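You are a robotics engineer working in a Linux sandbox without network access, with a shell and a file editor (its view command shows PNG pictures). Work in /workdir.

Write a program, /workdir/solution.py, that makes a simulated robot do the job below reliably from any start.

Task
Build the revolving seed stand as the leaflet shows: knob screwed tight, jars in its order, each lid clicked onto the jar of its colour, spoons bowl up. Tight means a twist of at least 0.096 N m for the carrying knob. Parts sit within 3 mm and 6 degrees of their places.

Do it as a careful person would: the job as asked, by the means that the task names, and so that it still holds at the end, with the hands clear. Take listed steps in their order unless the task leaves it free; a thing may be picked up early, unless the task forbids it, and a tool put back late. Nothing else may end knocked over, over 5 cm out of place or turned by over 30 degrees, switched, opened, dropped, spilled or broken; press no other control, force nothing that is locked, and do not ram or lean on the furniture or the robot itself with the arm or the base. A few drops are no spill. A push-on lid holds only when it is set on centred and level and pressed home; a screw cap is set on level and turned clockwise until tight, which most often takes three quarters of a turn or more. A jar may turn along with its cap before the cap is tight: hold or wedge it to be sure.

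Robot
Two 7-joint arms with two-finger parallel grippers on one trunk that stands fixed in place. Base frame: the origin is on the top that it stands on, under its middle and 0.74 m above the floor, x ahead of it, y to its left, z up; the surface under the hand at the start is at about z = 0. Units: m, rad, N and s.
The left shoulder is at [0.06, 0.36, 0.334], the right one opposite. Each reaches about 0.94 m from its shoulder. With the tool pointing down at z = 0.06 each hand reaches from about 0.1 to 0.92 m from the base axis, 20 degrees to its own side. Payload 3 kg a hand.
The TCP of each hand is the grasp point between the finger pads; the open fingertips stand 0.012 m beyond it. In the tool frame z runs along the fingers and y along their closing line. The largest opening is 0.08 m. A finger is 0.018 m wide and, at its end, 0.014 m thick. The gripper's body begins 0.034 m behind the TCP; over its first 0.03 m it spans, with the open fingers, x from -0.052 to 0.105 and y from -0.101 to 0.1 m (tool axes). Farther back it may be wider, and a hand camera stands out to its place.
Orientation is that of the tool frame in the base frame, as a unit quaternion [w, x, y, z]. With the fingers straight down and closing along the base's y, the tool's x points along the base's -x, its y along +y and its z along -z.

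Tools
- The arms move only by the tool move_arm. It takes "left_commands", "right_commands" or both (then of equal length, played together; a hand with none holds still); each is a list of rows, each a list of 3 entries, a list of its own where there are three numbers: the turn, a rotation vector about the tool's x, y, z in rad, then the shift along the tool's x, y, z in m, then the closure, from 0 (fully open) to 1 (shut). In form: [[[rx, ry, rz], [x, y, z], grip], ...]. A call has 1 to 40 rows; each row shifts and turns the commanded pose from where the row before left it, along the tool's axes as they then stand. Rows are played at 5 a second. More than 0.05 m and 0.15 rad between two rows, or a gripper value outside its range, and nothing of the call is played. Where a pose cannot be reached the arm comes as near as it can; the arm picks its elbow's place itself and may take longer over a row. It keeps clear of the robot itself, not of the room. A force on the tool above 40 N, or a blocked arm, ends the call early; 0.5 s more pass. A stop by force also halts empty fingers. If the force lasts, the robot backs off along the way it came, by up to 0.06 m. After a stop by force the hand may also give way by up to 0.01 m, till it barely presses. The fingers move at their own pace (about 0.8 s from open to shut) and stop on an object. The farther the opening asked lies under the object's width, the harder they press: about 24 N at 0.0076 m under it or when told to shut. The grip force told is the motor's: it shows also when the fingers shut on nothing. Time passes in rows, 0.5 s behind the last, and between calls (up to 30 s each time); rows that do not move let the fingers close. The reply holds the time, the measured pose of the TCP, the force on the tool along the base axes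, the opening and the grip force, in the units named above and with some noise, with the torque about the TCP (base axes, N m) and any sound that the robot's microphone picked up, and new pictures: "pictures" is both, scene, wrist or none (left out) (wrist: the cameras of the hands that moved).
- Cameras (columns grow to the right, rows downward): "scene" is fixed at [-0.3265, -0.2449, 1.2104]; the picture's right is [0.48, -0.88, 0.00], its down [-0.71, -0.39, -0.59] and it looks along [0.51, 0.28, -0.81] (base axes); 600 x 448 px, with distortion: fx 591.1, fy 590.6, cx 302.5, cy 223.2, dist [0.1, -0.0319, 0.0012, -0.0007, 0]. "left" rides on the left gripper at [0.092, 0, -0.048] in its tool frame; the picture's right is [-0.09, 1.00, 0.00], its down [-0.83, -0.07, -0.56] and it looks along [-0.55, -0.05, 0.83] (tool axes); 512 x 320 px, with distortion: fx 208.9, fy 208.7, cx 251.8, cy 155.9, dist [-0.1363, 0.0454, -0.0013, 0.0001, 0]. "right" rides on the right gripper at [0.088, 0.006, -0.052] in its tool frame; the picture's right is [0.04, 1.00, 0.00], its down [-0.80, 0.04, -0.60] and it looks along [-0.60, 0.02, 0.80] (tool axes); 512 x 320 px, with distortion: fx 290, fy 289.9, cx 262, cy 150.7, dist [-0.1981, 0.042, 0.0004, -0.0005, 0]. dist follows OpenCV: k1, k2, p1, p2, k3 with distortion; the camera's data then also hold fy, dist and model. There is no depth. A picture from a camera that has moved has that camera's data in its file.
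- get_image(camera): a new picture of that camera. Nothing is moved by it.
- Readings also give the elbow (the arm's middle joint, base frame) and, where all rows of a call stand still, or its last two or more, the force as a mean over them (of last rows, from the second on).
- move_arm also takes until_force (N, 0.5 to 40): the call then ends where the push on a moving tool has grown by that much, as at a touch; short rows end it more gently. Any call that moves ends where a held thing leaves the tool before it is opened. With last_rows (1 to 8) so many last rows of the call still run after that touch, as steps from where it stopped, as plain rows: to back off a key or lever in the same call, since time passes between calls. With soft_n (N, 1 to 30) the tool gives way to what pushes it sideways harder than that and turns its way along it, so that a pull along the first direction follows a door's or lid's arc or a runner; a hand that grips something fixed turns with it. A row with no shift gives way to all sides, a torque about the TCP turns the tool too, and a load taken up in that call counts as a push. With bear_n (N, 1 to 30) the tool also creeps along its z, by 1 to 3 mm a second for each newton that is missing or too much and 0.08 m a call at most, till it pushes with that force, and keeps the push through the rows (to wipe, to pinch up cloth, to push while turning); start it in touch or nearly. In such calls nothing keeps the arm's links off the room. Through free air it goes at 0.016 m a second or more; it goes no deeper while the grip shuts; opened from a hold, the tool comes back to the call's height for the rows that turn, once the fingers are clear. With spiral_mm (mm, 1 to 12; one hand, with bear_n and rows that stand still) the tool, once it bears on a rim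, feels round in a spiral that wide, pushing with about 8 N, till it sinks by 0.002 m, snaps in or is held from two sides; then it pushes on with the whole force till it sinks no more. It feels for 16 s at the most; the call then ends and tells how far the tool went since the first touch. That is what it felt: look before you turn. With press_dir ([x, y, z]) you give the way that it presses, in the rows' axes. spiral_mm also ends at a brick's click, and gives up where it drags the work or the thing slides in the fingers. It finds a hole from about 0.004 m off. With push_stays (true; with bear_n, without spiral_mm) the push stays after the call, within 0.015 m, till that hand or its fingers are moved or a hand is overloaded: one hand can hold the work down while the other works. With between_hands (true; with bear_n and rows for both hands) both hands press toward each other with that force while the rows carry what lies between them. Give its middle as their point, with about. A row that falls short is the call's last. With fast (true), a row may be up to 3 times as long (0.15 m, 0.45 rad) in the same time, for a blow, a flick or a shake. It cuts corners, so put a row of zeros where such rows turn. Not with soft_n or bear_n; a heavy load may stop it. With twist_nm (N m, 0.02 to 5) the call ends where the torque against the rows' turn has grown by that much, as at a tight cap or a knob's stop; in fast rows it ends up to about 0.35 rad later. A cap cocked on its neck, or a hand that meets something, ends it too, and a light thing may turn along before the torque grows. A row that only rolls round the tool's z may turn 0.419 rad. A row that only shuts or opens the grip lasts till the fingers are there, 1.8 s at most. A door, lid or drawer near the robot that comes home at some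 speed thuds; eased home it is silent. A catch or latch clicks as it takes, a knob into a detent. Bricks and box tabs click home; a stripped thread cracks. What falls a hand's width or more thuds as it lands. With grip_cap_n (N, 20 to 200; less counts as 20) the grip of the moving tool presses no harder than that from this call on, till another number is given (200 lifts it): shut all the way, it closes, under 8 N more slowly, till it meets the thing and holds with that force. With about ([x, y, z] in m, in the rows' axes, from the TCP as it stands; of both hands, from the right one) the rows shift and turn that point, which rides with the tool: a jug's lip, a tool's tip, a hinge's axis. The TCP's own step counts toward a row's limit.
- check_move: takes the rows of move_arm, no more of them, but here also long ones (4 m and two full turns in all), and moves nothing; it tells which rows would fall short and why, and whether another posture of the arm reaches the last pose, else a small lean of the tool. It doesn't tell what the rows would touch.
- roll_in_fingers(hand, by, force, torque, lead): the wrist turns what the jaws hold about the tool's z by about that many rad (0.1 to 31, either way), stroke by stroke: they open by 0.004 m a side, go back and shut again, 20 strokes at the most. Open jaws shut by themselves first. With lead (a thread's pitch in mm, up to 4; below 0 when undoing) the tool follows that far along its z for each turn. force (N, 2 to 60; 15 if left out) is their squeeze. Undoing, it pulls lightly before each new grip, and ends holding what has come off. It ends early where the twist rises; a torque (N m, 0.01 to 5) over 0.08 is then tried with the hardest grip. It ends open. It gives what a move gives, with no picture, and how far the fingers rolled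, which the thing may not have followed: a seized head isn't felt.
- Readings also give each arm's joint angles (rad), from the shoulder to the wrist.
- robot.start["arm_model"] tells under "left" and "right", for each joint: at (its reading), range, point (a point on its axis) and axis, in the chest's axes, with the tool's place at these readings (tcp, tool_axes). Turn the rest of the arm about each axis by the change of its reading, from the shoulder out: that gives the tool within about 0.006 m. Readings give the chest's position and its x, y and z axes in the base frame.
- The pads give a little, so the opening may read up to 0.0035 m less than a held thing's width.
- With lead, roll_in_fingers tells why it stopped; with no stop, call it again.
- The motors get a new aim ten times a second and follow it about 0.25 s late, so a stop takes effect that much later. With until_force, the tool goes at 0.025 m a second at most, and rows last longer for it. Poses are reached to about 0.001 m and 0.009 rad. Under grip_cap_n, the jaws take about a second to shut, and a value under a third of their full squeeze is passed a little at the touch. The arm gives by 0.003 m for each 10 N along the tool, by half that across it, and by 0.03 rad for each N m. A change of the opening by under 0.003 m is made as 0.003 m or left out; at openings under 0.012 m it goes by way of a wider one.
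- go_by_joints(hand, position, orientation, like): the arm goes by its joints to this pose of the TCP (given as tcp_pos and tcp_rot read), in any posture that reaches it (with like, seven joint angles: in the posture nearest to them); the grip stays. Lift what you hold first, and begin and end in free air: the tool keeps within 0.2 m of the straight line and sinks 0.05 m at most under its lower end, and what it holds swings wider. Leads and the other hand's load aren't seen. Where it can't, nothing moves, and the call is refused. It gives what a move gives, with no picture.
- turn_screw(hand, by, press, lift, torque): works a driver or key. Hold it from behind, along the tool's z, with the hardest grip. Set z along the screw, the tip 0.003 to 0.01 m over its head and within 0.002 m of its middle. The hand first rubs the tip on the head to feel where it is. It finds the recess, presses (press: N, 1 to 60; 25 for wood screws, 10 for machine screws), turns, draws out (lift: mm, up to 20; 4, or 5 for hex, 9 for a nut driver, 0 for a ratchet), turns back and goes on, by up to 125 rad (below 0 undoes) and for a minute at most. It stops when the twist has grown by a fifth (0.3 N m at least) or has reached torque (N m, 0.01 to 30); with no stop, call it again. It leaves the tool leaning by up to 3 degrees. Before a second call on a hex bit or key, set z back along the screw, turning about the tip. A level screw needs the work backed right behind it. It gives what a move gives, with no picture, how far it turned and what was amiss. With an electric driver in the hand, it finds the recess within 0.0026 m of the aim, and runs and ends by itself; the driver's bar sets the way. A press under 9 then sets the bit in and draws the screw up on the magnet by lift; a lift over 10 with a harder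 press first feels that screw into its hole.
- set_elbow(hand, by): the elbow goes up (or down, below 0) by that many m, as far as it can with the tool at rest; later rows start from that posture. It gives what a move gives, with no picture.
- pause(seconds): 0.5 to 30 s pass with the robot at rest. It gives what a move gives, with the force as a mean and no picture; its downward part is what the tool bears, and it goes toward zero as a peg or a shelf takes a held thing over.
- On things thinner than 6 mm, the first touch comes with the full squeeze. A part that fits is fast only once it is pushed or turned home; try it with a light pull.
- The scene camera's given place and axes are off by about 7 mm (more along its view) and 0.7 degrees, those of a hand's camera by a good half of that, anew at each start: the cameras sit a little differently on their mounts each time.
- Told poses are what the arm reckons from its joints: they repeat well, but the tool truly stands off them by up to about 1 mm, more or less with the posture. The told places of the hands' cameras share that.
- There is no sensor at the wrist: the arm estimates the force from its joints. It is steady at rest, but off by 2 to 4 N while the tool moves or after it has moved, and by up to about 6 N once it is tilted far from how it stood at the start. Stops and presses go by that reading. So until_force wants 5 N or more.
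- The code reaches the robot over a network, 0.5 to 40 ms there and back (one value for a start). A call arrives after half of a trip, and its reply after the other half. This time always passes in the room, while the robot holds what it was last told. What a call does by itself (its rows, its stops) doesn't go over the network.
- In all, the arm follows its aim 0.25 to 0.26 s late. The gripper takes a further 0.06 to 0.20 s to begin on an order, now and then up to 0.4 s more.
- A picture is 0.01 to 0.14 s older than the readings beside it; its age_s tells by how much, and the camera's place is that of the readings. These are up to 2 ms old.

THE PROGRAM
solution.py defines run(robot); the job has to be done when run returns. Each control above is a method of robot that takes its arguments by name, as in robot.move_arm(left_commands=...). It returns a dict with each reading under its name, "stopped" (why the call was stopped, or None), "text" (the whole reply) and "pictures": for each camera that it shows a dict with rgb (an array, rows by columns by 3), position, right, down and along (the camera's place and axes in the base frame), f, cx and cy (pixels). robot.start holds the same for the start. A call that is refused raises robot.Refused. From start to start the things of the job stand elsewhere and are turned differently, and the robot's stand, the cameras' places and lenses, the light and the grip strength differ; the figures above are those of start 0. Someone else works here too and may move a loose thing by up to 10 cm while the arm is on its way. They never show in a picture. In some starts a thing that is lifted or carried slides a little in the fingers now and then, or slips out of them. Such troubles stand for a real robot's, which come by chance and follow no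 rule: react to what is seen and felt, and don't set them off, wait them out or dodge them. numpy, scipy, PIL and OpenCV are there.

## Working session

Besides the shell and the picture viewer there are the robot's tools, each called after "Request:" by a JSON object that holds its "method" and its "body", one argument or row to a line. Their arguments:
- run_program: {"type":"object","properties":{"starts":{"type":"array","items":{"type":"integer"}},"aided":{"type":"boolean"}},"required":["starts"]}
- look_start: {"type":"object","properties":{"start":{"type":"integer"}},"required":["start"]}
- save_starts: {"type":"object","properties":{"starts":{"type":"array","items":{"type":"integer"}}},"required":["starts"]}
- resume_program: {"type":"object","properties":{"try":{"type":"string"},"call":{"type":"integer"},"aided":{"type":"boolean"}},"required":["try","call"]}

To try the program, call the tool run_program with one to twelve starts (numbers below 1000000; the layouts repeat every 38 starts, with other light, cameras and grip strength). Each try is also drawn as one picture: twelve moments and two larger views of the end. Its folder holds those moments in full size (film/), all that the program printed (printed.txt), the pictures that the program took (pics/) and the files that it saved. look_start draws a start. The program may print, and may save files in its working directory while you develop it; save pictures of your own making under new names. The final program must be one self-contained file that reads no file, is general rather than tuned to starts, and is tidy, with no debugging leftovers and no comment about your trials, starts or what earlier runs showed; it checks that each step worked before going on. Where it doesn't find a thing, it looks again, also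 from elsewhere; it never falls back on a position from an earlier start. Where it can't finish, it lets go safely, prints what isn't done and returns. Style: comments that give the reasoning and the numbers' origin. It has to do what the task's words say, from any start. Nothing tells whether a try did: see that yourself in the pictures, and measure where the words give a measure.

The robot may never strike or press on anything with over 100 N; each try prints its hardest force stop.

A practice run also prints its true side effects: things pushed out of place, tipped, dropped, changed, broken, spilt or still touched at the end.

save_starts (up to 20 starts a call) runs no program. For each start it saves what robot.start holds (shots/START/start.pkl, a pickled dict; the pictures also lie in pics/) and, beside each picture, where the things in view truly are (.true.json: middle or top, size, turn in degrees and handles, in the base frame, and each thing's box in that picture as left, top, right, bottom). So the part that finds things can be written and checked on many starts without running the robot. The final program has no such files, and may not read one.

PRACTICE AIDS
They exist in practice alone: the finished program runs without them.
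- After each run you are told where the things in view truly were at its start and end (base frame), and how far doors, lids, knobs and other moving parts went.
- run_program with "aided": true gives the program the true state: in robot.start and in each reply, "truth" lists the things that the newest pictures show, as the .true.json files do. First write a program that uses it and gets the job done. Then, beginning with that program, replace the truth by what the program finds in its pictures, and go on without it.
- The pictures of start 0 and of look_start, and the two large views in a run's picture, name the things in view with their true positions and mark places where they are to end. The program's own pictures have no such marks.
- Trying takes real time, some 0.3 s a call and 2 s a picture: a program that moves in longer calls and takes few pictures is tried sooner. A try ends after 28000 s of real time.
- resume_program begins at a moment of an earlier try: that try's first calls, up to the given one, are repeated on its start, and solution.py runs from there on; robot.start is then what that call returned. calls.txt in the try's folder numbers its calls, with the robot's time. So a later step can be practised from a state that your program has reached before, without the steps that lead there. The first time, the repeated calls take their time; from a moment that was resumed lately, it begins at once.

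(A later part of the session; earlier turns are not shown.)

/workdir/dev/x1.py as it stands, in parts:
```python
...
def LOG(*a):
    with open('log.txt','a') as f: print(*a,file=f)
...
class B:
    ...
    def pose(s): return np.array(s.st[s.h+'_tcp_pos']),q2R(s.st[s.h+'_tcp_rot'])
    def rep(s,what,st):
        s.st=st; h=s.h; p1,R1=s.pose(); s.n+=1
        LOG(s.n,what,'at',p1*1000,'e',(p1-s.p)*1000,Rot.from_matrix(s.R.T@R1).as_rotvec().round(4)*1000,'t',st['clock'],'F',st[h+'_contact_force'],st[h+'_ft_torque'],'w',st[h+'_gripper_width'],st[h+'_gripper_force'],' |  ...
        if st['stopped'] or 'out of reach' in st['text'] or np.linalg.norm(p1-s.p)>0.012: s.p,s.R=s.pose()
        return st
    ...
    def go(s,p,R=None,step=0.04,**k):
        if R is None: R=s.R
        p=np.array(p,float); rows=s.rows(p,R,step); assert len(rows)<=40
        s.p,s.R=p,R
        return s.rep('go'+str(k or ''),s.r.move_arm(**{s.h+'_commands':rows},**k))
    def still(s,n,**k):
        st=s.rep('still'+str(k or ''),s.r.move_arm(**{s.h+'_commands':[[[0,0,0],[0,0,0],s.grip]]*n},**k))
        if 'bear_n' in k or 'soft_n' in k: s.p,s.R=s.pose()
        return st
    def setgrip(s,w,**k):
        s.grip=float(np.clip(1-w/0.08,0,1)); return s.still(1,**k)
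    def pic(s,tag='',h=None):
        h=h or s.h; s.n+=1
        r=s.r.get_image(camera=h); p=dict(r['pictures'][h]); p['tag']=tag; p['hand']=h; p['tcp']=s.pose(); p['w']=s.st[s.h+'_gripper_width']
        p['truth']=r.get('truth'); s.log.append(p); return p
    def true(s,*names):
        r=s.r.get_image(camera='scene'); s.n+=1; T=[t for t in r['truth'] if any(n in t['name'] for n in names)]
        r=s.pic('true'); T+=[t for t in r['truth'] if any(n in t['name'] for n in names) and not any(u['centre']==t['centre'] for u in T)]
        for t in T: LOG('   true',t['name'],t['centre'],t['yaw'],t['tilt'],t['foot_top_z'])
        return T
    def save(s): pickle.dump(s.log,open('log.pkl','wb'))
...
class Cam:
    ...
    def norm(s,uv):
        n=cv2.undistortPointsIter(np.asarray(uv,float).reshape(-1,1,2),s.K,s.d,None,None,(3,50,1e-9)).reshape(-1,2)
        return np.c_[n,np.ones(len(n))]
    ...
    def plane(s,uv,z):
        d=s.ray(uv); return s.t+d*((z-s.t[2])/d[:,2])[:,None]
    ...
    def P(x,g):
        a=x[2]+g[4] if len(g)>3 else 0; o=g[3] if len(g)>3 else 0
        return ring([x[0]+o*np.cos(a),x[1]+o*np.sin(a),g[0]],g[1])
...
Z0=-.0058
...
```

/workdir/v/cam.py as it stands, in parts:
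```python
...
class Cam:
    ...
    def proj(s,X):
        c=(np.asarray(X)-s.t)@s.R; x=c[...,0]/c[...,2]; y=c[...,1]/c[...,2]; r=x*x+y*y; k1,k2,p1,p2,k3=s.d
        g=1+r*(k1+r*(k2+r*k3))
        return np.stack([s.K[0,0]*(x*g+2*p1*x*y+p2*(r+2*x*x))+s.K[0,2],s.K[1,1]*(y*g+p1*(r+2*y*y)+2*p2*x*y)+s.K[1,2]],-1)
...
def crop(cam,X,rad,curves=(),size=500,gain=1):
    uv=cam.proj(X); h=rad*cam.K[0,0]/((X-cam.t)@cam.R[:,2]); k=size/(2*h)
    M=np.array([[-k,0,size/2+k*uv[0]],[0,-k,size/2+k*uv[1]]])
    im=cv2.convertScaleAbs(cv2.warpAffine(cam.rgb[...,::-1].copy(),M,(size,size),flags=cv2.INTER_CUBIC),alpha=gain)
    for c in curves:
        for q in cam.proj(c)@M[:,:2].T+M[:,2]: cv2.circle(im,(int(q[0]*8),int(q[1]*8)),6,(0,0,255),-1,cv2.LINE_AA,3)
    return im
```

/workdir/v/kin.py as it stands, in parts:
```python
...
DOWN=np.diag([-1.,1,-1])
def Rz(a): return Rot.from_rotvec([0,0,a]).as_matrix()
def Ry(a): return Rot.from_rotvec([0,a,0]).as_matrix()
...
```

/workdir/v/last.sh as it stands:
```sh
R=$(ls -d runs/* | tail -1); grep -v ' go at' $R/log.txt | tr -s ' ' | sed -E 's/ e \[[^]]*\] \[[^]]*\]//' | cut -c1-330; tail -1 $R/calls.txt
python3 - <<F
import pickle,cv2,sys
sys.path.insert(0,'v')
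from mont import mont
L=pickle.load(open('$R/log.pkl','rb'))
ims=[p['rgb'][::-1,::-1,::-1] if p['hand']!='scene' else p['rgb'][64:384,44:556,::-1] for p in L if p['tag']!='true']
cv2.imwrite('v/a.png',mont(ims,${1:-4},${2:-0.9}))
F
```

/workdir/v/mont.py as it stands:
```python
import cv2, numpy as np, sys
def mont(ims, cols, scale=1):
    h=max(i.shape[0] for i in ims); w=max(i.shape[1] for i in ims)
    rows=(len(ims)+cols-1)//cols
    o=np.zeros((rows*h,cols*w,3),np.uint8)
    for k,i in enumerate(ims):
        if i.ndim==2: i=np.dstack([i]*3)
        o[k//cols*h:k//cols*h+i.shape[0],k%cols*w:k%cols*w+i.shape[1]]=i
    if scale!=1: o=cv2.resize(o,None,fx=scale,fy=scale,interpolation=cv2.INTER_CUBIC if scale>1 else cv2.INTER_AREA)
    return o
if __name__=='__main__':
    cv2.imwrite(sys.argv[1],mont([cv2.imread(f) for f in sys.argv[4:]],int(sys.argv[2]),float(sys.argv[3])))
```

Request:
{"method": "resume_program", "body": {
  "try": "013_start15",
  "call": 146,
  "aided": true
}}

```text
start 15: the program ran to its end; ended at 269 s after 54 calls; force stops 0; side effects: none; picture: runs/014_start15/film.png
truly, at the start (base frame, m): iron stand foot middle [0.424, 0.045, 0.04], turned -124.0 degrees; thrust bearing middle [0.251, 0.024, 0.0], turned 23.0 degrees; turning dish middle [0.362, 0.294, 0.004], turned -107.0 degrees; spacer sleeve middle [0.295, 0.024, 0.002], turned -169.0 degrees; jar plate middle [0.544, 0.406, 0.005], turned 166.0 degrees; green seed jar middle [0.208, -0.033, 0.026], turned 116.0 degrees; yellow seed jar middle [0.12, -0.092, 0.026], turned -107.0 degrees; pink seed jar middle [0.248, 0.139, 0.026], turned 109.0 degrees; seed spoon middle [0.379, -0.101, 0.054], turned -100.0 degrees; seed spoon middle [0.371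, -0.15, 0.054], turned -100.0 degrees; seed spoon middle [0.362, -0.199, 0.054], turned -100.0 degrees; carrying knob middle [0.474, 0.166, 0.009], turned -109.0 degrees; green jar lid middle [0.237, -0.291, 0.001], turned 54.0 degrees; yellow jar lid middle [0.3, -0.103, 0.001], turned -45.0 degrees; pink jar lid middle [0.145, 0.264, 0.001], turned -43.0 degrees; steel canister lid middle [0.506, -0.496, 0.095], turned -160.0 degrees
truly, at the end (base frame, m): iron stand foot middle [0.424, 0.044, 0.04], turned -125.0 degrees; turning dish middle [0.424, 0.044, 0.031], turned -130.0 degrees; spacer sleeve middle [0.424, 0.044, 0.048], turned -119.0 degrees; jar plate middle [0.424, 0.044, 0.065], turned 144.0 degrees; green seed jar middle [0.208, -0.033, 0.026], turned 116.0 degrees; yellow seed jar middle [0.12, -0.092, 0.026], turned -107.0 degrees; pink seed jar middle [0.248, 0.139, 0.026], turned 109.0 degrees; seed spoon middle [0.379, -0.101, 0.054], turned -100.0 degrees; seed spoon middle [0.371, -0.15, 0.054], turned -100.0 degrees; seed spoon middle [0.362, -0.199, 0.054], turned -100.0 degrees; carrying knob middle [0.472, 0.397, 0.009], turned 127.0 degrees; green jar lid middle [0.237, -0.291, 0.001], turned 54.0 degrees; yellow jar lid middle [0.3, -0.103, 0.001], turned -45.0 degrees; pink jar lid middle [0.145, 0.264, 0.001], turned -43.0 degrees; leaflet middle [0.61, -0.024, 0.127], turned -105.0 degrees; spoon block middle [0.369, -0.149, 0.011], turned -100.0 degrees
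```

```bash
cd /workdir && bash v/last.sh 4 0.75; grep -A3 stopped.: $(ls -d runs/* | tail -1)/log.txt | cut -c1-1500
```

```text
3 still at [ 352. -401. 349.6] t 208.8 F [-0.1, -0.6, -0.3] [0.09, 0.1, -0.06] w 0.0503 0.0 
knob [0.44 0.35 0.01] [-1. -0.03 0. ] -0.04204989702172457 0.027492722410421843
{'stopped': None, 'text': 'every row is in reach', 'every row is in reach': '', 'truth': [{'name': 'iron stand foot', 'centre': [0.424, 0.044, 0.04], 'size': [0.124, 0.124, 0.091], 'yaw': -125.0, 'tilt': 0, 'foot_top_z': [-0.005, 0.086]}, {'name': 'thrust bearing', 'centre': [0.424, 0.044, 0.017], 'size': [0.038, 0.036, 0.01], '
{'stopped': None, 'text': 'left hand would fall short: row 1, 2 (row 1: joint 4 at its end (1 is at the shoulder); short by 0.123 m and 0.0 rad; no clear posture reaches the last pose from here)', 'left hand would fall short': 'row 1, 2 (row 1: joint 4 at its end (1 is at the shoulder); short by 0.123 m and 0.0 rad; no clear pos
5 still at [421.2 353.5 11. ] t 216.2 F [-0.4, -1.0, -0.2] [0.07, -0.06, 0.07] w 0.0289 35.2 
10 still at [461.1 359.2 11.6] t 227.2 F [-1.7, -1.9, 1.3] [0.13, -0.16, 0.02] w 0.0496 0.1 
knob [0.45 0.36 0.01] [ 1. 0. -0.] -0.0334871164588973 0.02658676582372726
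16 go{'until_force': 8} at [464.6 356.7 12.4] t 239.4 F [0.6, -1.2, 1.6] [-0.01, -0.24, 0.0] w 0.0496 0.0 
18 still at [464.5 356.6 12.2] t 240.5 F [0.4, -1.4, 1.9] [-0.02, -0.23, 0.01] w 0.0289 34.9 
 true carrying knob [0.471, 0.378, 0.009] 111.0 85 [-0.014, 0.031]
 true carrying knob [0.471, 0.378, 0.009] 111.0 85 [-0.014, 0.031]
28 go{'until_force': 5} at [481. 360.1 34.8] t 251.7 F [-2.1, 1.1, 1.2] [-0.22, -0.15, 0.06] w 0.0 27.0 
 true carrying knob [0.471, 0.378, 0.008] 111.0 85 [-0.014, 0.031]
31 still at [480.4 360.3 35.1] t 253.1 F [-2.2, -0.2, 0.5] [-0.08, -0.2, 0.03] w 0.0496 0.1 
 true carrying knob [0.472, 0.397, 0.009] 127.0 86 [-0.011, 0.028]
39 still at [480.7 360. 42.4] t 261.7 F [-0.4, -0.7, 0.4] [0.03, -0.02, 0.06] w 0.0 26.6 
 true carrying knob [0.472, 0.397, 0.009] 127.0 86 [-0.011, 0.028]
 true iron stand foot [0.424, 0.044, 0.04] -125.0 0 [-0.005, 0.086]
 true carrying knob [0.472, 0.397, 0.009] 127.0 86 [-0.011, 0.028]
200 268.9 s get_image
{'stopped': None, 'text': 'every row is in reach', 'every row is in reach': '', 'truth': [{'name': 'iron stand foot', 'centre': [0.424, 0.044, 0.04], 'size': [0.124, 0.124, 0.091], 'yaw': -125.0, 'tilt': 0, 'foot_top_z': [-0.005, 0.086]}, {'name': 'thrust bearing', 'centre': [0.424, 0.044, 0.017], 'size': [0.038, 0.036, 0.01], 'yaw': 91.0, 'tilt': 0, 'foot_top_z': [0.012, 0.022]}, {'name': 'turning dish', 'centre': [0.424, 0.044, 0.031], 'size': [0.146, 0.146, 0.018], 'yaw': -130.0, 'tilt': 0, 'foot_top_z': [0.022, 0.041]}, {'name': 'spacer sleeve', 'centre': [0.424, 0.044, 0.048], 'size': [0.02, 0.02, 0.015], 'yaw': -119.0, 'tilt': 0, 'foot_top_z': [0.04, 0.055]}, {'name': 'jar plate', 'centre': [0.424, 0.044, 0.065], 'size': [0.142, 0.144, 0.02], 'yaw': 144.0, 'tilt': 0, 'foot_top_z': [0.055, 0.076]}, {'name':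 'green seed jar', 'centre': [0.208, -0.033, 0.026], 'size': [0.042, 0.042, 0.062], 'yaw': 116.0, 'tilt': 0, 'foot_top_z': [-0.005, 0.057]}, {'name': 'yellow seed jar', 'centre': [0.12, -0.092, 0.026], 'size': [0.042, 0.042, 0.062], 'yaw': -107.0, 'tilt': 0, 'foot_top_z': [-0.005, 0.057]}, {'name': 'pink seed jar', 'centre': [0.248, 0.139, 0.026], 'size': [0.042, 0.042, 0.062], 'yaw': 109.0, 'tilt': 0, 'foot_top_z': [-0.005, 0.057]}, {'name': 'seed spoon', 'centre': [0.371, -0.15, 0.054], 'size': [0.018, 0.007, 0.102], 'yaw': -100.0, 'tilt': 2, 'foot_top_z': [0.003, 0.105]}, {'name': 'seed spoon', 'centre': [0.362, -0.199, 0.054], 'size': [0.018, 0.007, 0.102], 'yaw': 
{'stopped': None, 'text': 'left hand would fall short: row 1, 2 (row 1: joint 4 at its end (1 is at the shoulder); short by 0.123 m and 0.0 rad; no clear posture reaches the last pose from here)', 'left hand would fall short': 'row 1, 2 (row 1: joint 4 at its end (1 is at the shoulder); short by 0.123 m and 0.0 rad; no clear posture reaches the last pose from here)', 'truth': [{'name': 'iron stand foot', 'centre': [0.424, 0.044, 0.04], 'size': [0.124, 0.124, 0.091], 'yaw': -125.0, 'tilt': 0, 'foot_top_z': [-0.005, 0.086]}, {'name': 'thrust bearing', 'centre': [0.424, 0.044, 0.017], 'size': [0.038, 0.036, 0.01], 'yaw': 91.0, 'tilt': 0, 'foot_top_z': [0.012, 0.022]}, {'name': 'turning dish', 'centre': [0.424, 0.044, 0.031], 'size': [0.146, 0.146, 0.018], 'yaw': -130.0, 'tilt': 0, 'foot_top_z': [0.022, 0.041]}, {'name': 'spacer sleeve', 'centre': [0.424, 0.044, 0.048], 'size': [0.02, 0.02, 0.015], 'yaw': -119.0, 'tilt': 0, 'foot_top_z': [0.04, 0.055]}, {'name': 'jar plate', 'centre': [0.424, 0.044, 0.065], 'size': [0.142, 0.144, 0.02], 'yaw': 144.0, 'tilt': 0, 'foot_top_z': [0.055, 0.076]}, {'name': 'green seed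 jar', 'centre': [0.208, -0.033, 0.026], 'size': [0.042, 0.042, 0.062], 'yaw': 116.0, 'tilt': 0, 'foot_top_z': [-0.005, 0.057]}, {'name': 'yellow seed jar', 'centre': [0.12, -0.092, 0.026], 'size': [0.042, 0.042, 0.062], 'yaw': -107.0, 'tilt': 0, 'foot_top_z': [-0.005, 0.057]}, {'name': 'pink seed jar', 'centre': [0.248, 0.139, 0.026], 'size': [0.042, 0.042, 0.062], 'yaw':
3 go at [420.3 353.8  59.9] e [-0.26 -0.69 -0.1 ] [ 0.   0.  -4.5] t 212.0 F [0.1, -0.3, 0.8] [0.03, -0.04, 0.05] w 0.0503 0.0 
4 go at [421.3 353.4  11. ] e [ 0.74 -1.09  0.  ] [ 0.   0.  -4.5] t 215.1 F [-0.3, -1.0, -0.3] [0.07, -0.05, 0.08] w 0.0503 0.0 
5 still at [421.2 353.5  11. ] e [ 0.64 -0.99  0.  ] [ 0.   0.  -4.5] t 216.2 F [-0.4, -1.0, -0.2] [0.07, -0.06, 0.07] w 0.0289 35.2 
```

View /workdir/v/a.png

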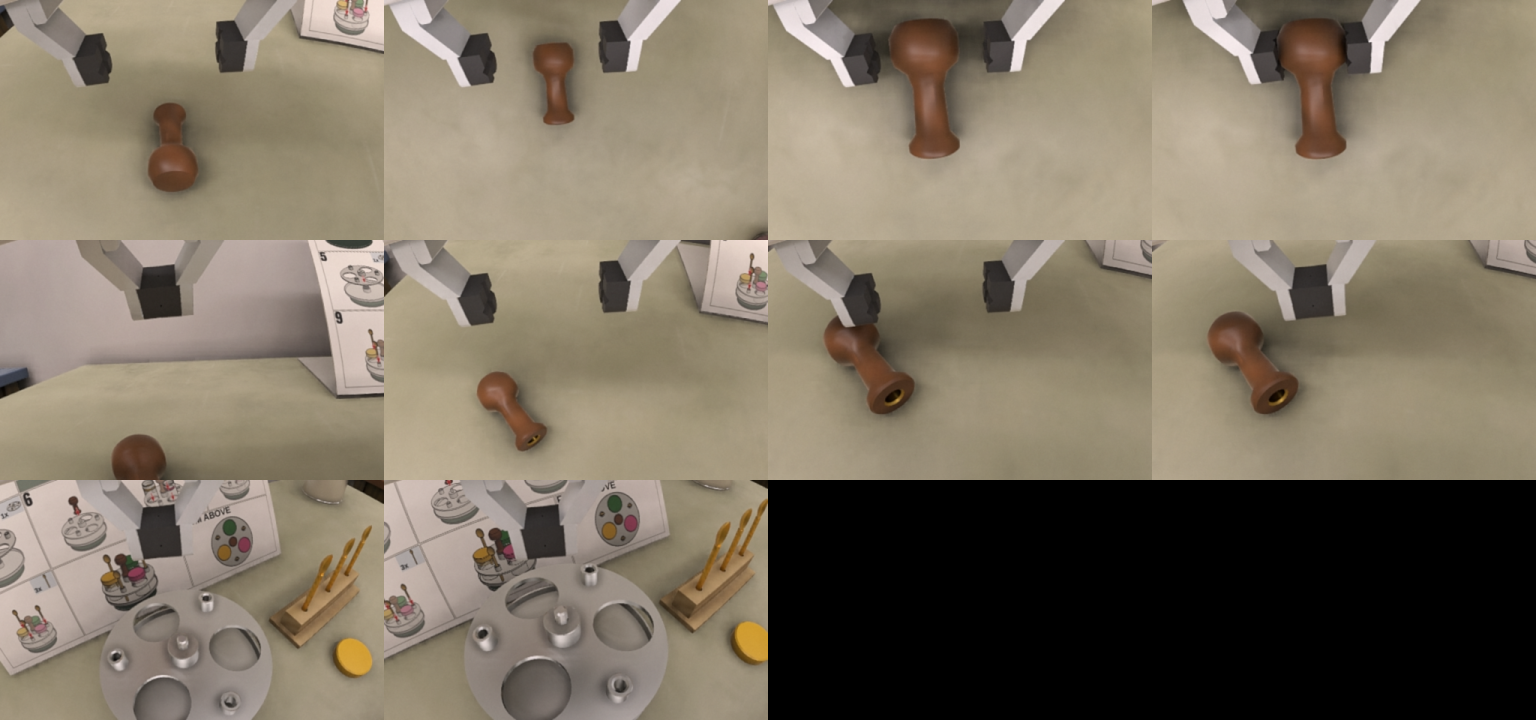

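```bash
cd /workdir && grep -E '^(15|16|18|20|23) ' runs/014_start15/log.txt | cut -c1-400; sed -n 160,175p runs/014_start15/calls.txt; cat runs/014_start15/printed.txt
```

```text
15 go at [464.  356.8  59.9] e [ 0.72 -1.04 -0.1 ] [ 7.   5.3 -2.3] t 235.5 F [0.9, -0.2, 0.7] [-0.14, -0.18, 0.14] w 0.0496 0.1 
16 go{'until_force': 8} at [464.6 356.7  12.4] e [ 1.32 -1.14  0.9 ] [ 7.   5.3 -2.3] t 239.4 F [0.6, -1.2, 1.6] [-0.01, -0.24, 0.0] w 0.0496 0.0 
18 still at [464.5 356.6  12.2] e [ 1.22 -1.24  0.7 ] [ 6.3  5.3 -0.5] t 240.5 F [0.4, -1.4, 1.9] [-0.02, -0.23, 0.01] w 0.0289 34.9 
20 go at [464.6 356.8 108.9] e [  1.32  -1.04 -11.1 ] [ 6.3  3.4 -0.5] t 242.1 F [-0.1, -0.2, 1.2] [-0.06, -0.27, -0.05] w 0.0 27.0 stopped in row 6 (left hand): the held thing left the tool; the commanded pose is now the measured one
23 go at [480.  360.8 100.6] e [0.  0.8 0.6] [-0.7 -2.4 -1.9] t 246.6 F [-2.9, -1.7, -0.9] [-0.02, -0.27, 0.15] w 0.0 27.1 
160 226.3 s move_arm
161 227.2 s move_arm
162 228.7 s move_arm
163 231.6 s move_arm
164 234.7 s move_arm
165 234.8 s get_image
166 235.5 s move_arm
167 239.4 s move_arm
168 239.4 s get_image
169 240.5 s move_arm
170 240.6 s get_image
171 242.1 s move_arm
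172 242.2 s get_image
173 242.2 s get_image
174 246.6 s move_arm
175 246.7 s get_image
```

```bash
cd /workdir
cat > v/kn.py <<'F'
import sys; sys.path.insert(0,'/workdir/v')
from cam import *; from mont import mont
CAL=np.load('/workdir/v/cal15.npy')
print(CAL)
L=pickle.load(open('/workdir/runs/014_start15/log.pkl','rb')); L=[p for p in L if p['tag']!='true']
c=Cam(L[2],CAL if abs(CAL).max()<.1 else CAL/1000)
# rectify on the plane through the knob axis
xs=np.arange(.40,.49,.0001); ys=np.arange(.38,.335,-.0001); X,Y=np.meshgrid(xs,ys); Z=-.005+.011+(X-.417)*.07
uv=c.proj(np.dstack([X,Y,Z])).astype(np.float32); im=cv2.remap(c.rgb[...,::-1].copy(),uv[...,0],uv[...,1],cv2.INTER_CUBIC)
for i in range(0,900,50): im[:,i]=im[:,i]//2
for i in range(0,450,50): im[i]=im[i]//2
print(c.t)
c2=Cam(L[6],CAL if abs(CAL).max()<.1 else CAL/1000)
cv2.imwrite('/workdir/v/a.png',np.hstack([im[:450],crop(c2,np.array([.472,.397,.009]),.04,size=450)]))
F
python3 v/kn.py
```

```text
[-0.0004  0.0012 -0.0071 -0.0019 -0.0043  0.001 ]
[0.445  0.3503 0.1109]
```

View /workdir/v/a.png

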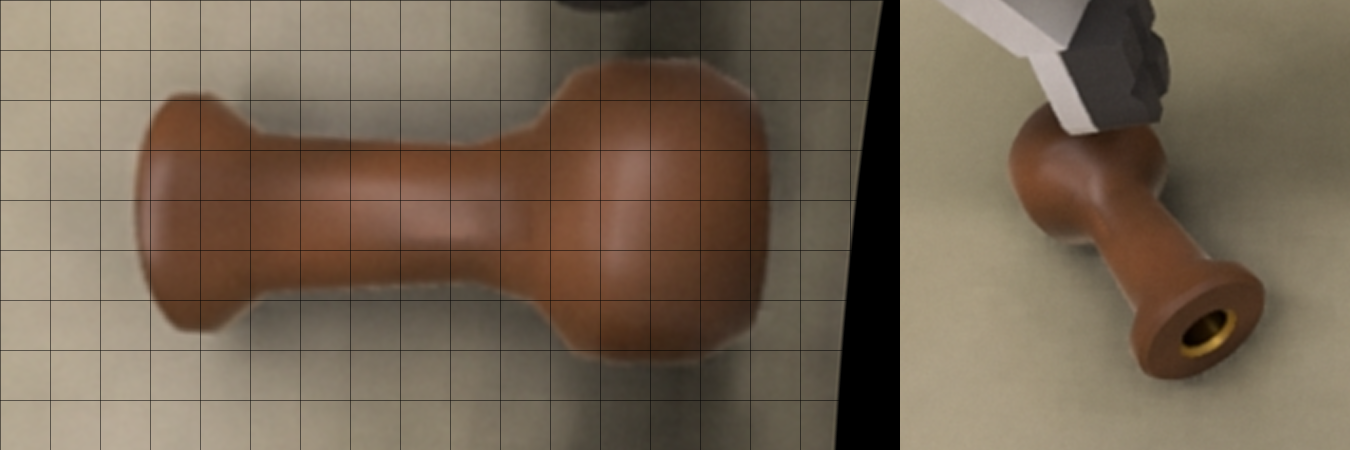

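```bash
cd /workdir
cat >> dev/x1.py <<'F'
KP=np.array([(0,11.9),(4,11.9),(8.5,8),(30,7),(36,8.8),(40,14),(45,15.1),(52.5,15.1),(58,11.5)])/1000
def outline(cam,o,a,prof=KP):
    e1=np.cross(a,[.3,.5,.8]); e1/=np.linalg.norm(e1); e2=np.cross(a,e1); t=np.arange(48)*np.pi/24
    s=np.unique(np.r_[prof[:,0],np.arange(0,prof[-1,0],.002)]); r=np.interp(s,*prof.T)
    loc=np.dstack([r[:,None]*np.cos(t),r[:,None]*np.sin(t),s[:,None]+0*t]); P=o+loc@np.array([e1,e2,a]); uv=cam.proj(P); lo=uv.min((0,1))-3
    q=((uv-lo)*6).round().astype(np.int32); m=np.zeros(q.max((0,1))[::-1]+20,np.uint8)
    for i in range(len(s)-1): cv2.fillConvexPoly(m,cv2.convexHull(q[i:i+2].reshape(-1,2)),1)
    d=cv2.distanceTransform(m,cv2.DIST_L2,3); k=d[q[...,1],q[...,0]]<1.5; g=cv2.GaussianBlur(m.astype(np.float32),(0,0),4); gy,gx=np.gradient(g); n=-np.c_[gx[q[k][:,1],q[k][:,0]],gy[q[k][:,1],q[k][:,0]]]
    return P[k],n/np.linalg.norm(n,axis=1)[:,None]
def edges2(cam,uv,n,w):
    s=np.arange(-w-1,w+1.01,0.25); Q=(uv[:,None]+s[None,:,None]*n[:,None]).astype(np.float32)
    v=cv2.remap(cam.rgb.astype(np.float32),Q[...,0],Q[...,1],cv2.INTER_CUBIC)
    g=np.linalg.norm(v[:,6:]-v[:,:-6],axis=2); s=s[3:-3]; i=np.argmax(g*np.exp(-(s/w)**2),1)
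    ok=(g.max(1)>8)&(uv[:,0]>6)&(uv[:,0]<505)&(uv[:,1]>6)&(uv[:,1]<313)
    i2=np.array([max(0,k-2)+np.argmax(gg[max(0,k-2):k+3]) for k,gg in zip(i,g)])
    return uv+n*s[i2][:,None],ok
def fitknob(cam,pose,x):
    x=np.array(x,float)
    for w in (14,10,7,5,3,2,1.5):
        o,a=pose(x); P,n=outline(cam,o,a); e,ok=edges2(cam,cam.proj(P),n,w)
        def f(x):
            o2,a2=pose(x); return ((cam.proj(o2+Rot.from_rotvec(np.cross(a,a2)).apply(P-o))-e)*n).sum(1)[ok]
        r=least_squares(f,x,loss='cauchy',f_scale=w/4,x_scale=1e-3); x=r.x
    LOG('   fitknob',x*1000,len(r.fun),np.median(abs(r.fun)).round(2)); return x
def lying(x):
    a=np.array([np.cos(x[2])*.9976,np.sin(x[2])*.9976,.07]); return np.array([x[0],x[1],Z0+.015])-a*.047,a
def standing(x): return np.array([x[0],x[1],Z0]),np.array([0,0,1.])
F
cat dev/x1.py > solution.py && cat >> solution.py <<'F'
def run(robot):
  b=B(robot); r=B(robot,'right')
  try:
    b.go([.42,.06,.2]); b.setgrip(.05); x=[.472+.017*np.cos(.45),.397+.017*np.sin(.45),.45]
    b.go([x[0],x[1],.2],Rz(x[2])@DOWN); b.go([x[0],x[1],.07],Rz(x[2])@DOWN@Ry(.82))
    for i in range(3):
        x=fitknob(Cam(b.pic('knob'),CAL),lying,x)
        b.go([x[0],x[1],.05],Rz(x[2])@DOWN@Ry(.82)); x=fitknob(Cam(b.pic('knob'),CAL),lying,x); b.go([x[0],x[1],.04],Rz(x[2])@DOWN@Ry(.82))
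        b.go([x[0],x[1],.0105],step=.003,until_force=8); b.setgrip(0); b.pic('held'); st=b.go([x[0],x[1],.12],step=.01); b.true('knob')
        if not st['stopped']: break
        b.setgrip(.05); b.go([x[0],x[1],.07])
    b.go([.48,.36,.1],DOWN@Ry(.82-np.radians(86))); b.true('knob'); b.pic('held'); b.go([.48,.36,.05],step=.01); b.go([.48,.36,.035],step=.001,until_force=5); b.true('knob')
    b.setgrip(.05); b.go([.48,.36,.12],step=.01); b.true('knob'); b.go([.48,.36,.085],DOWN); x=fitknob(Cam(b.pic('knob'),CAL),standing,[.48,.36])
    b.go([x[0],x[1],.075]); b.go([x[0],x[1],.042],step=.004); b.pic('stands'); b.setgrip(0); b.pic('held'); b.go([x[0],x[1],.18],step=.02); b.true('knob')
    RF=Rz(-0.7)@DOWN; b.go([.4255,.0442,.18],RF); b.pic('above'); b.go([.4255,.0442,.145],step=.01); b.pic('above'); b.true('knob','foot'); b.still(1)
  finally: b.save()
F
```

```text
(no output)
```

Request:
{"method": "resume_program", "body": {
  "try": "014_start15",
  "call": 197,
  "aided": true
}}

```text
start 15: the program ran to its end; ended at 306 s after 43 calls; force stops 0; side effects: none; picture: runs/015_start15/film.png
truly, at the start (base frame, m): iron stand foot middle [0.424, 0.045, 0.04], turned -124.0 degrees; thrust bearing middle [0.251, 0.024, 0.0], turned 23.0 degrees; turning dish middle [0.362, 0.294, 0.004], turned -107.0 degrees; spacer sleeve middle [0.295, 0.024, 0.002], turned -169.0 degrees; jar plate middle [0.544, 0.406, 0.005], turned 166.0 degrees; green seed jar middle [0.208, -0.033, 0.026], turned 116.0 degrees; yellow seed jar middle [0.12, -0.092, 0.026], turned -107.0 degrees; pink seed jar middle [0.248, 0.139, 0.026], turned 109.0 degrees; seed spoon middle [0.379, -0.101, 0.054], turned -100.0 degrees; seed spoon middle [0.371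, -0.15, 0.054], turned -100.0 degrees; seed spoon middle [0.362, -0.199, 0.054], turned -100.0 degrees; carrying knob middle [0.474, 0.166, 0.009], turned -109.0 degrees; green jar lid middle [0.237, -0.291, 0.001], turned 54.0 degrees; yellow jar lid middle [0.3, -0.103, 0.001], turned -45.0 degrees; pink jar lid middle [0.145, 0.264, 0.001], turned -43.0 degrees; steel canister lid middle [0.506, -0.496, 0.095], turned -160.0 degrees
truly, at the end (base frame, m): iron stand foot middle [0.424, 0.044, 0.04], turned -125.0 degrees; turning dish middle [0.424, 0.044, 0.031], turned -130.0 degrees; jar plate middle [0.424, 0.044, 0.065], turned 144.0 degrees; green seed jar middle [0.208, -0.033, 0.026], turned 116.0 degrees; yellow seed jar middle [0.12, -0.092, 0.026], turned -107.0 degrees; pink seed jar middle [0.248, 0.139, 0.026], turned 109.0 degrees; seed spoon middle [0.379, -0.101, 0.054], turned -100.0 degrees; seed spoon middle [0.371, -0.15, 0.054], turned -100.0 degrees; seed spoon middle [0.362, -0.199, 0.054], turned -100.0 degrees; carrying knob middle [0.488, 0.235, 0.009], turned 153.0 degrees; green jar lid middle [0.237, -0.291, 0.001], turned 54.0 degrees; yellow jar lid middle [0.3, -0.103, 0.001], turned -45.0 degrees; pink jar lid middle [0.145, 0.264, 0.001], turned -43.0 degrees; leaflet middle [0.61, -0.024, 0.127], turned -105.0 degrees; spoon block middle [0.369, -0.149, 0.011], turned -100.0 degrees; steel canister lid middle [0.506, -0.496, 0.095], turned -160.0 degrees
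  return _methods._mean(a, axis=axis, dtype=dtype,
  ret = ret.dtype.type(ret / rcount)
```

```bash
cd /workdir && bash v/last.sh 4 0.75
```

```text
2 still at [419.8 60.3 199.9] t 269.7 F [-1.2, -1.8, -0.3] [0.07, -0.2, -0.12] w 0.0503 0.1 
 fitknob [491.36 405.91 252.58] 0 nan
 fitknob [497.07 403.35 252.6 ] 2 0.0
9 go{'until_force': 8} at [498.1 403.6 11.2] t 278.1 F [1.1, -1.8, 1.5] [0.11, -0.21, -0.07] w 0.0503 0.0 
10 still at [498.1 403.6 11.1] t 279.4 F [1.2, -1.8, 1.4] [0.11, -0.23, -0.07] w 0.0 25.4 
 true carrying knob [0.488, 0.235, 0.009] 153.0 85 [-0.014, 0.031]
 true carrying knob [0.488, 0.235, 0.009] 153.0 85 [-0.014, 0.031]
20 go{'until_force': 5} at [481.7 360.7 35. ] t 290.0 F [-2.0, -2.6, -0.7] [0.11, -0.17, 0.38] w 0.0 25.4 
 true carrying knob [0.488, 0.235, 0.009] 153.0 85 [-0.014, 0.031]
23 still at [481.7 360.8 35. ] t 291.3 F [-2.0, -2.6, -0.7] [0.1, -0.18, 0.38] w 0.05 0.0 
 true carrying knob [0.488, 0.235, 0.009] 153.0 85 [-0.014, 0.031]
 fitknob [482.28 357.13] 2 0.0
32 still at [484. 357.9 41.4] t 299.7 F [0.2, 0.3, -0.6] [-0.12, -0.03, 0.05] w 0.0 24.8 
 true carrying knob [0.488, 0.235, 0.009] 153.0 85 [-0.014, 0.031]
 true iron stand foot [0.424, 0.044, 0.04] -125.0 0 [-0.005, 0.086]
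 true carrying knob [0.488, 0.235, 0.009] 153.0 85 [-0.014, 0.031]
43 still at [426.2 44.3 143.6] t 306.0 F [0.6, -1.1, -0.3] [-0.01, -0.03, 0.12] w 0.0 24.5 
240 306.0 s move_arm
```

View /workdir/v/a.png

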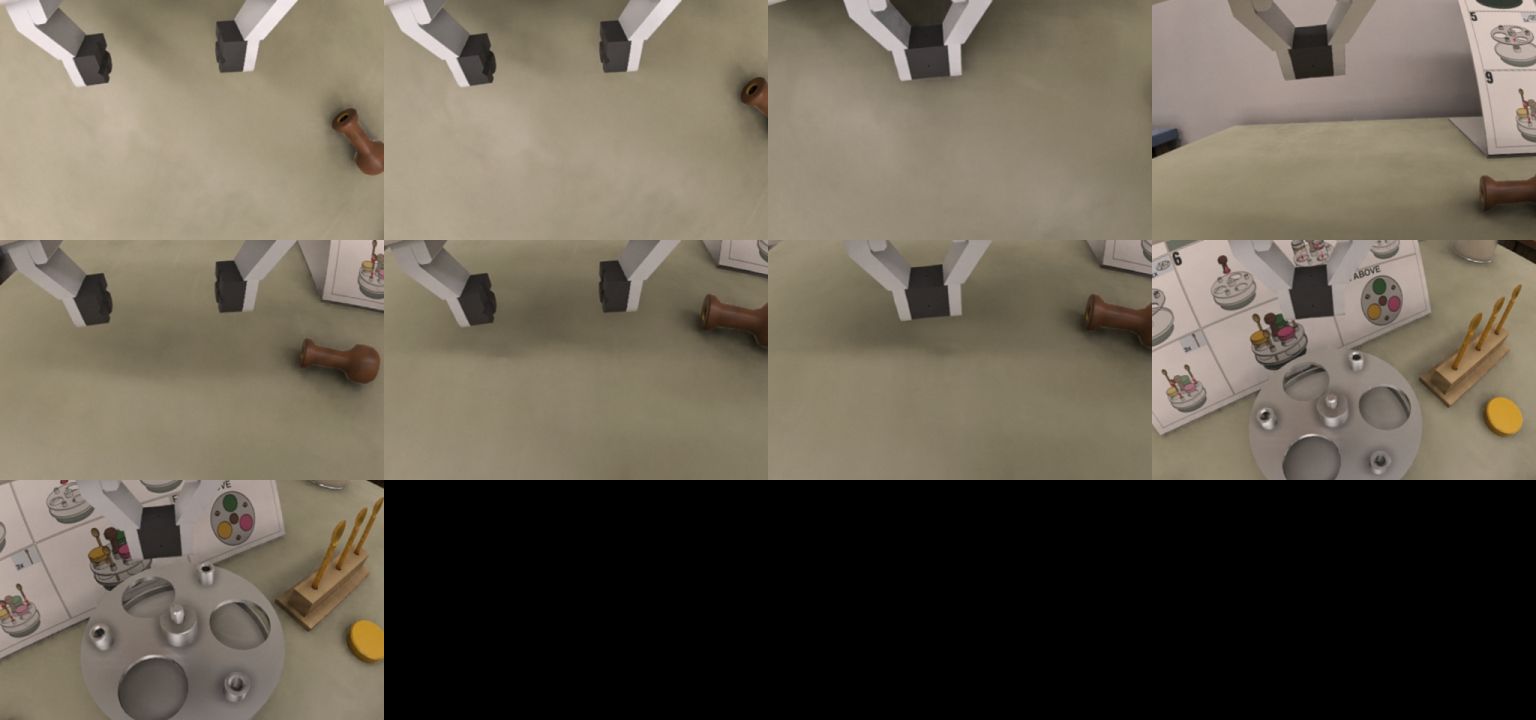

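```bash
cd /workdir && cat dev/x1.py > solution.py && cat >> solution.py <<'F'
def findknob(b):
    t=b.true('knob')[0]['centre']; b.go([b.p[0],b.p[1],.15]); b.go([t[0],t[1],.15],DOWN@Ry(.6)); b.go([t[0],t[1],.08]); p=b.pic('knob'); c=Cam(p,CAL)
    im=p['rgb'].astype(float); m=(im[...,0]>1.35*im[...,1])&(im[...,0]>50)
    n,lab,stt,ce=cv2.connectedComponentsWithStats(m.astype(np.uint8)); k=1+np.argmax(stt[1:,4]); v,u=np.nonzero(lab==k)
    X=c.plane(np.c_[u,v],.008); m=X.mean(0); a=np.linalg.svd(X-m,full_matrices=False)[2][0]; a*=-np.sign((((X-m)@a)**3).sum()); h=m+a*.014
    return fitknob(c,lying,[h[0],h[1],np.arctan2(a[1],a[0])])
def run(robot):
  b=B(robot); r=B(robot,'right')
  try:
    r.go([.42,.04,.25]); r.go([.35,-.4,.35],DOWN); r.setgrip(.05)
    for i in range(6):
        x=findknob(b)
        if abs(x[2])>1:
            yaw=x[2]-2*np.pi*(x[2]>0) if abs(x[2])>2.8 or x[2]<0 else x[2]-np.pi; y2=0 if abs(x[2])>2.8 or x[2]<0 else -np.pi
            g=x[:2]-.003*np.array([np.cos(x[2]),np.sin(x[2])])
            b.go([g[0],g[1],.1],Rz(yaw/2)@DOWN); b.go([g[0],g[1],.06],Rz(yaw)@DOWN); b.go([g[0],g[1],.009],step=.004); b.setgrip(0); st=b.go([g[0],g[1],.06],step=.01)
            b.go([.44,.38,.06],Rz(yaw/2+y2/2)@DOWN); b.go([.44,.38,.06],Rz(y2)@DOWN); b.go([.44,.38,.009],step=.004); b.setgrip(.05); b.go([.44,.38,.1],step=.02); b.go(b.p,Rz(y2/2)@DOWN); continue
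        b.go([x[0],x[1],.05],Rz(x[2])@DOWN@Ry(.82)); x=fitknob(Cam(b.pic('knob'),CAL),lying,x); b.go([x[0],x[1],.04],Rz(x[2])@DOWN@Ry(.82))
        b.go([x[0],x[1],.0095],step=.003,until_force=8); b.setgrip(0); b.pic('held'); st=b.go([x[0],x[1],.12],step=.01); b.true('knob')
        if not st['stopped']: break
        b.setgrip(.05)
    b.go([.48,.36,.1],DOWN@Ry(.82-np.radians(86))); b.true('knob'); b.pic('held'); b.go([.48,.36,.05],step=.01); b.go([.48,.36,.035],step=.001,until_force=5); b.true('knob')
    b.setgrip(.05); b.go([.48,.36,.12],step=.01); b.true('knob'); b.go([.48,.36,.085],DOWN); x=fitknob(Cam(b.pic('knob'),CAL),standing,[.48,.36])
    b.go([x[0],x[1],.075]); b.go([x[0],x[1],.042],step=.004); b.pic('stands'); b.setgrip(0); b.pic('held'); b.go([x[0],x[1],.18],step=.02); b.true('knob')
    RF=Rz(-0.7)@DOWN; b.go([.4255,.0442,.18],RF); b.pic('above'); b.go([.4255,.0442,.145],step=.01); b.pic('above'); b.true('knob','foot'); b.still(1)
  finally: b.save()
F
```

```text
(no output)
```

Request:
{"method": "resume_program", "body": {
  "try": "013_start15",
  "call": 146,
  "aided": true
}}

```text
start 15: the program ran to its end; ended at 275 s after 64 calls; force stops 0; side effects: wj muk knob is still touched; picture: runs/016_start15/film.png
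truly, at the start (base frame, m): iron stand foot middle [0.424, 0.045, 0.04], turned -124.0 degrees; thrust bearing middle [0.251, 0.024, 0.0], turned 23.0 degrees; turning dish middle [0.362, 0.294, 0.004], turned -107.0 degrees; spacer sleeve middle [0.295, 0.024, 0.002], turned -169.0 degrees; jar plate middle [0.544, 0.406, 0.005], turned 166.0 degrees; green seed jar middle [0.208, -0.033, 0.026], turned 116.0 degrees; yellow seed jar middle [0.12, -0.092, 0.026], turned -107.0 degrees; pink seed jar middle [0.248, 0.139, 0.026], turned 109.0 degrees; seed spoon middle [0.379, -0.101, 0.054], turned -100.0 degrees; seed spoon middle [0.371, -0.15, 0.054], turned -100.0 degrees; seed spoon middle [0.362, -0.199, 0.054], turned -100.0 degrees; carrying knob middle [0.474, 0.166, 0.009], turned -109.0 degrees; green jar lid middle [0.237, -0.291, 0.001], turned 54.0 degrees; yellow jar lid middle [0.3, -0.103, 0.001], turned -45.0 degrees; pink jar lid middle [0.145, 0.264, 0.001], turned -43.0 degrees; steel canister lid middle [0.506, -0.496, 0.095], turned -160.0 degrees
truly, at the end (base frame, m): iron stand foot middle [0.424, 0.044, 0.04], turned -125.0 degrees; turning dish middle [0.424, 0.044, 0.031], turned -130.0 degrees; spacer sleeve middle [0.424, 0.044, 0.048], turned -119.0 degrees; jar plate middle [0.424, 0.044, 0.065], turned 144.0 degrees; green seed jar middle [0.208, -0.033, 0.026], turned 116.0 degrees; yellow seed jar middle [0.12, -0.092, 0.026], turned -107.0 degrees; pink seed jar middle [0.248, 0.139, 0.026], turned 109.0 degrees; seed spoon middle [0.379, -0.101, 0.054], turned -100.0 degrees; seed spoon middle [0.371, -0.15, 0.054], turned -100.0 degrees; seed spoon middle [0.362, -0.199, 0.054], turned -100.0 degrees; carrying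 knob middle [0.424, 0.045, 0.125], turned 121.0 degrees; green jar lid middle [0.237, -0.291, 0.001], turned 54.0 degrees; yellow jar lid middle [0.3, -0.103, 0.001], turned -45.0 degrees; pink jar lid middle [0.145, 0.264, 0.001], turned -43.0 degrees; leaflet middle [0.61, -0.024, 0.127], turned -105.0 degrees; spoon block middle [0.369, -0.149, 0.011], turned -100.0 degrees
```

```bash
cd /workdir && bash v/last.sh 4 0.75
```

```text
3 still at [ 352. -401. 349.6] t 208.8 F [-0.1, -0.6, -0.3] [0.09, 0.1, -0.06] w 0.0503 0.0 
 true carrying knob [0.434, 0.354, 0.009] -75.0 85 [-0.014, 0.031]
 fitknob [ 417.42 353.63 -3112.28] 168 0.55
10 still at [421. 352.7 10.1] t 224.8 F [-1.2, -1.5, 1.2] [-0.01, -0.09, 0.05] w 0.0289 34.5 
15 still at [439.9 378.6 10.2] t 236.6 F [-1.0, -1.9, 0.0] [0.09, -0.17, 0.17] w 0.0496 0.0 
 true carrying knob [0.425, 0.377, 0.009] 103.0 85 [-0.014, 0.031]
 fitknob [443.59 377.44 7.57] 165 0.67
 fitknob [443.43 377.55 6.09] 150 0.64
27 go{'until_force': 8} at [443.2 375.9 11. ] t 246.9 F [-1.2, -1.1, 1.9] [-0.05, -0.39, 0.06] w 0.0496 0.0 
28 still at [443.1 376. 10.9] t 248.0 F [-1.1, -1.2, 1.7] [-0.05, -0.38, 0.08] w 0.0289 34.8 
 true carrying knob [0.424, 0.376, 0.119] 103.0 85 [0.097, 0.141]
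 true carrying knob [0.481, 0.36, 0.083] 161.0 1 [0.053, 0.112]
38 go{'until_force': 5} at [480.7 359.5 42.7] t 258.8 F [-2.7, -3.6, -1.1] [0.2, -0.25, 0.3] w 0.0289 34.6 stopped in row 12 (left hand): the force on the tool changed by as much as was asked; the commanded pose now lies on the row's line, as far along as the tool go
 true carrying knob [0.481, 0.36, 0.024] 161.0 1 [-0.005, 0.053]
41 still at [480.7 359.5 42.7] t 259.8 F [-2.9, -3.3, -1.7] [0.22, -0.26, 0.29] w 0.05 0.0 
 true carrying knob [0.481, 0.36, 0.024] 161.0 0 [-0.005, 0.053]
 fitknob [483.79 360.26] 134 0.5
50 still at [484.2 359.3 42.3] t 268.2 F [0.2, 0.7, -0.2] [-0.17, 0.0, 0.04] w 0.0296 35.0 
 true carrying knob [0.481, 0.359, 0.161] 161.0 0 [0.132, 0.19]
 true iron stand foot [0.424, 0.044, 0.04] -125.0 0 [-0.005, 0.086]
 true carrying knob [0.424, 0.045, 0.125] 121.0 0 [0.096, 0.154]
61 still at [425.7 43.4 144.3] t 274.7 F [-1.1, -1.0, 0.6] [0.05, -0.27, 0.02] w 0.0292 34.9 
210 274.7 s move_arm
```

View /workdir/v/a.png

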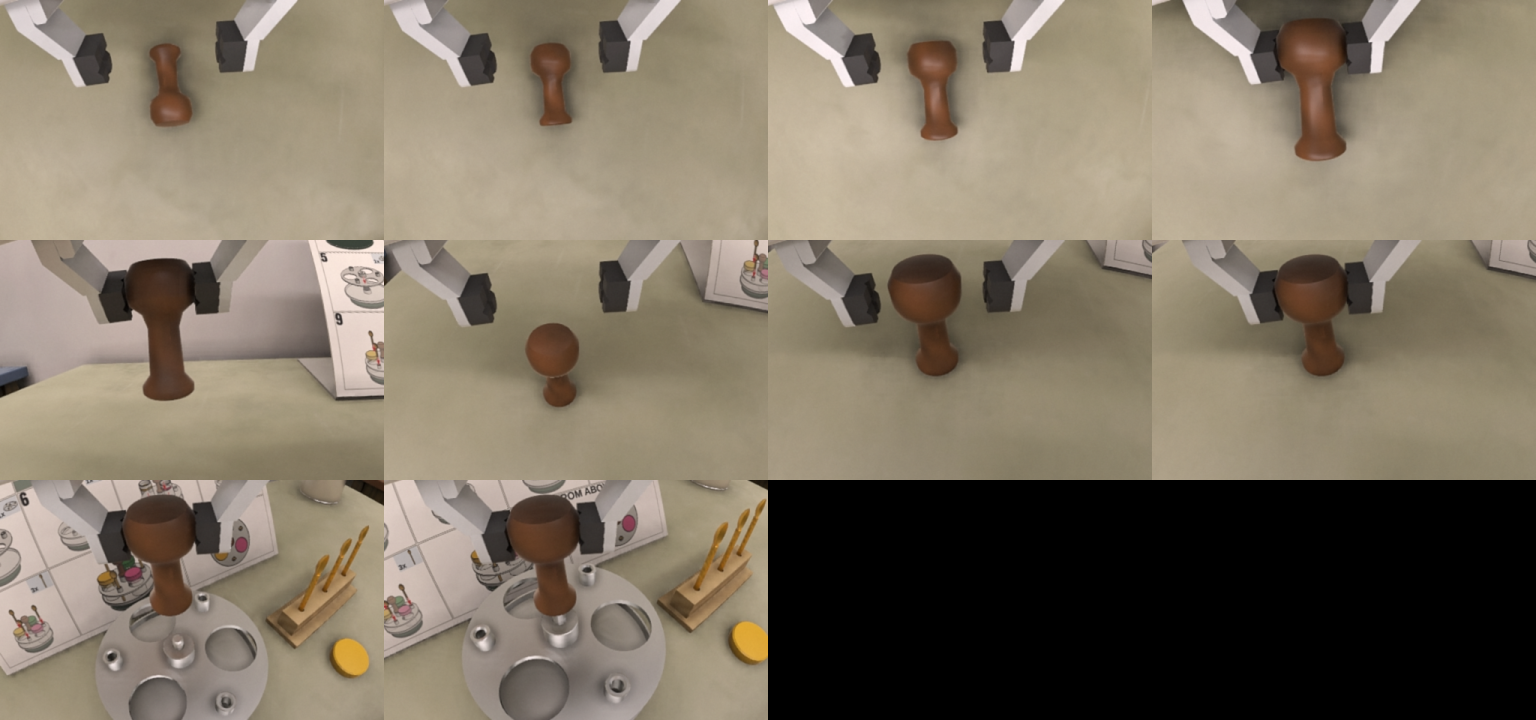

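```bash
cd /workdir && cat dev/x1.py > solution.py && cat >> solution.py <<'F'
def run(robot):
  b=B(robot)
  try:
    RF=Rz(-0.7)@DOWN; b.go([.4255,.0442,.145],RF); b.go([.4255,.0442,.14],Rz(1)@DOWN)
    b.go([.4255,.0442,.118],step=.001,until_force=7); b.true('knob','foot'); b.pic()
    for i in range(3):
        b.go(b.p,b.R@Rz(.7),bear_n=5,twist_nm=.15); b.true('knob','foot')
    b.pic()
    for i in range(3):
        st=robot.roll_in_fingers(hand='left',by=25,force=20,torque=.15,lead=1.25); LOG(st['text']); b.rep('roll',st); b.true('knob','foot','plate'); b.pic()
        if 'twist' in st['text']: break
  finally: b.save()
F
```

```text
(no output)
```

Request:
{"method": "resume_program", "body": {
  "try": "016_start15",
  "call": 210,
  "aided": true
}}

```text
start 15: the program ran to its end; ended at 437 s after 28 calls; force stops 0; side effects: none; picture: runs/017_start15/film.png
truly, at the start (base frame, m): iron stand foot middle [0.424, 0.045, 0.04], turned -124.0 degrees; thrust bearing middle [0.251, 0.024, 0.0], turned 23.0 degrees; turning dish middle [0.362, 0.294, 0.004], turned -107.0 degrees; spacer sleeve middle [0.295, 0.024, 0.002], turned -169.0 degrees; jar plate middle [0.544, 0.406, 0.005], turned 166.0 degrees; green seed jar middle [0.208, -0.033, 0.026], turned 116.0 degrees; yellow seed jar middle [0.12, -0.092, 0.026], turned -107.0 degrees; pink seed jar middle [0.248, 0.139, 0.026], turned 109.0 degrees; seed spoon middle [0.379, -0.101, 0.054], turned -100.0 degrees; seed spoon middle [0.371, -0.15, 0.054], turned -100.0 degrees; seed spoon middle [0.362, -0.199, 0.054], turned -100.0 degrees; carrying knob middle [0.474, 0.166, 0.009], turned -109.0 degrees; green jar lid middle [0.237, -0.291, 0.001], turned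 54.0 degrees; yellow jar lid middle [0.3, -0.103, 0.001], turned -45.0 degrees; pink jar lid middle [0.145, 0.264, 0.001], turned -43.0 degrees; steel canister lid middle [0.506, -0.496, 0.095], turned -160.0 degrees
truly, at the end (base frame, m): iron stand foot middle [0.422, 0.049, 0.04], turned -131.0 degrees; turning dish middle [0.422, 0.049, 0.031], turned -142.0 degrees; jar plate middle [0.422, 0.049, 0.065], turned 121.0 degrees; green seed jar middle [0.208, -0.033, 0.026], turned 116.0 degrees; yellow seed jar middle [0.12, -0.092, 0.026], turned -107.0 degrees; pink seed jar middle [0.248, 0.139, 0.026], turned 109.0 degrees; seed spoon middle [0.379, -0.101, 0.054], turned -100.0 degrees; seed spoon middle [0.371, -0.15, 0.054], turned -100.0 degrees; seed spoon middle [0.362, -0.199, 0.054], turned -100.0 degrees; carrying knob middle [0.422, 0.049, 0.104], turned -151.0 degrees; green jar lid middle [0.237, -0.291, 0.001], turned 54.0 degrees; yellow jar lid middle [0.3, -0.103, 0.001], turned -45.0 degrees; pink jar lid middle [0.145, 0.264, 0.001], turned -43.0 degrees; leaflet middle [0.61, -0.024, 0.127], turned -105.0 degrees; spoon block middle [0.369, -0.149, 0.011], turned -100.0 degrees; steel canister lid middle [0.506, -0.496, 0.095], turned -160.0 degrees
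```

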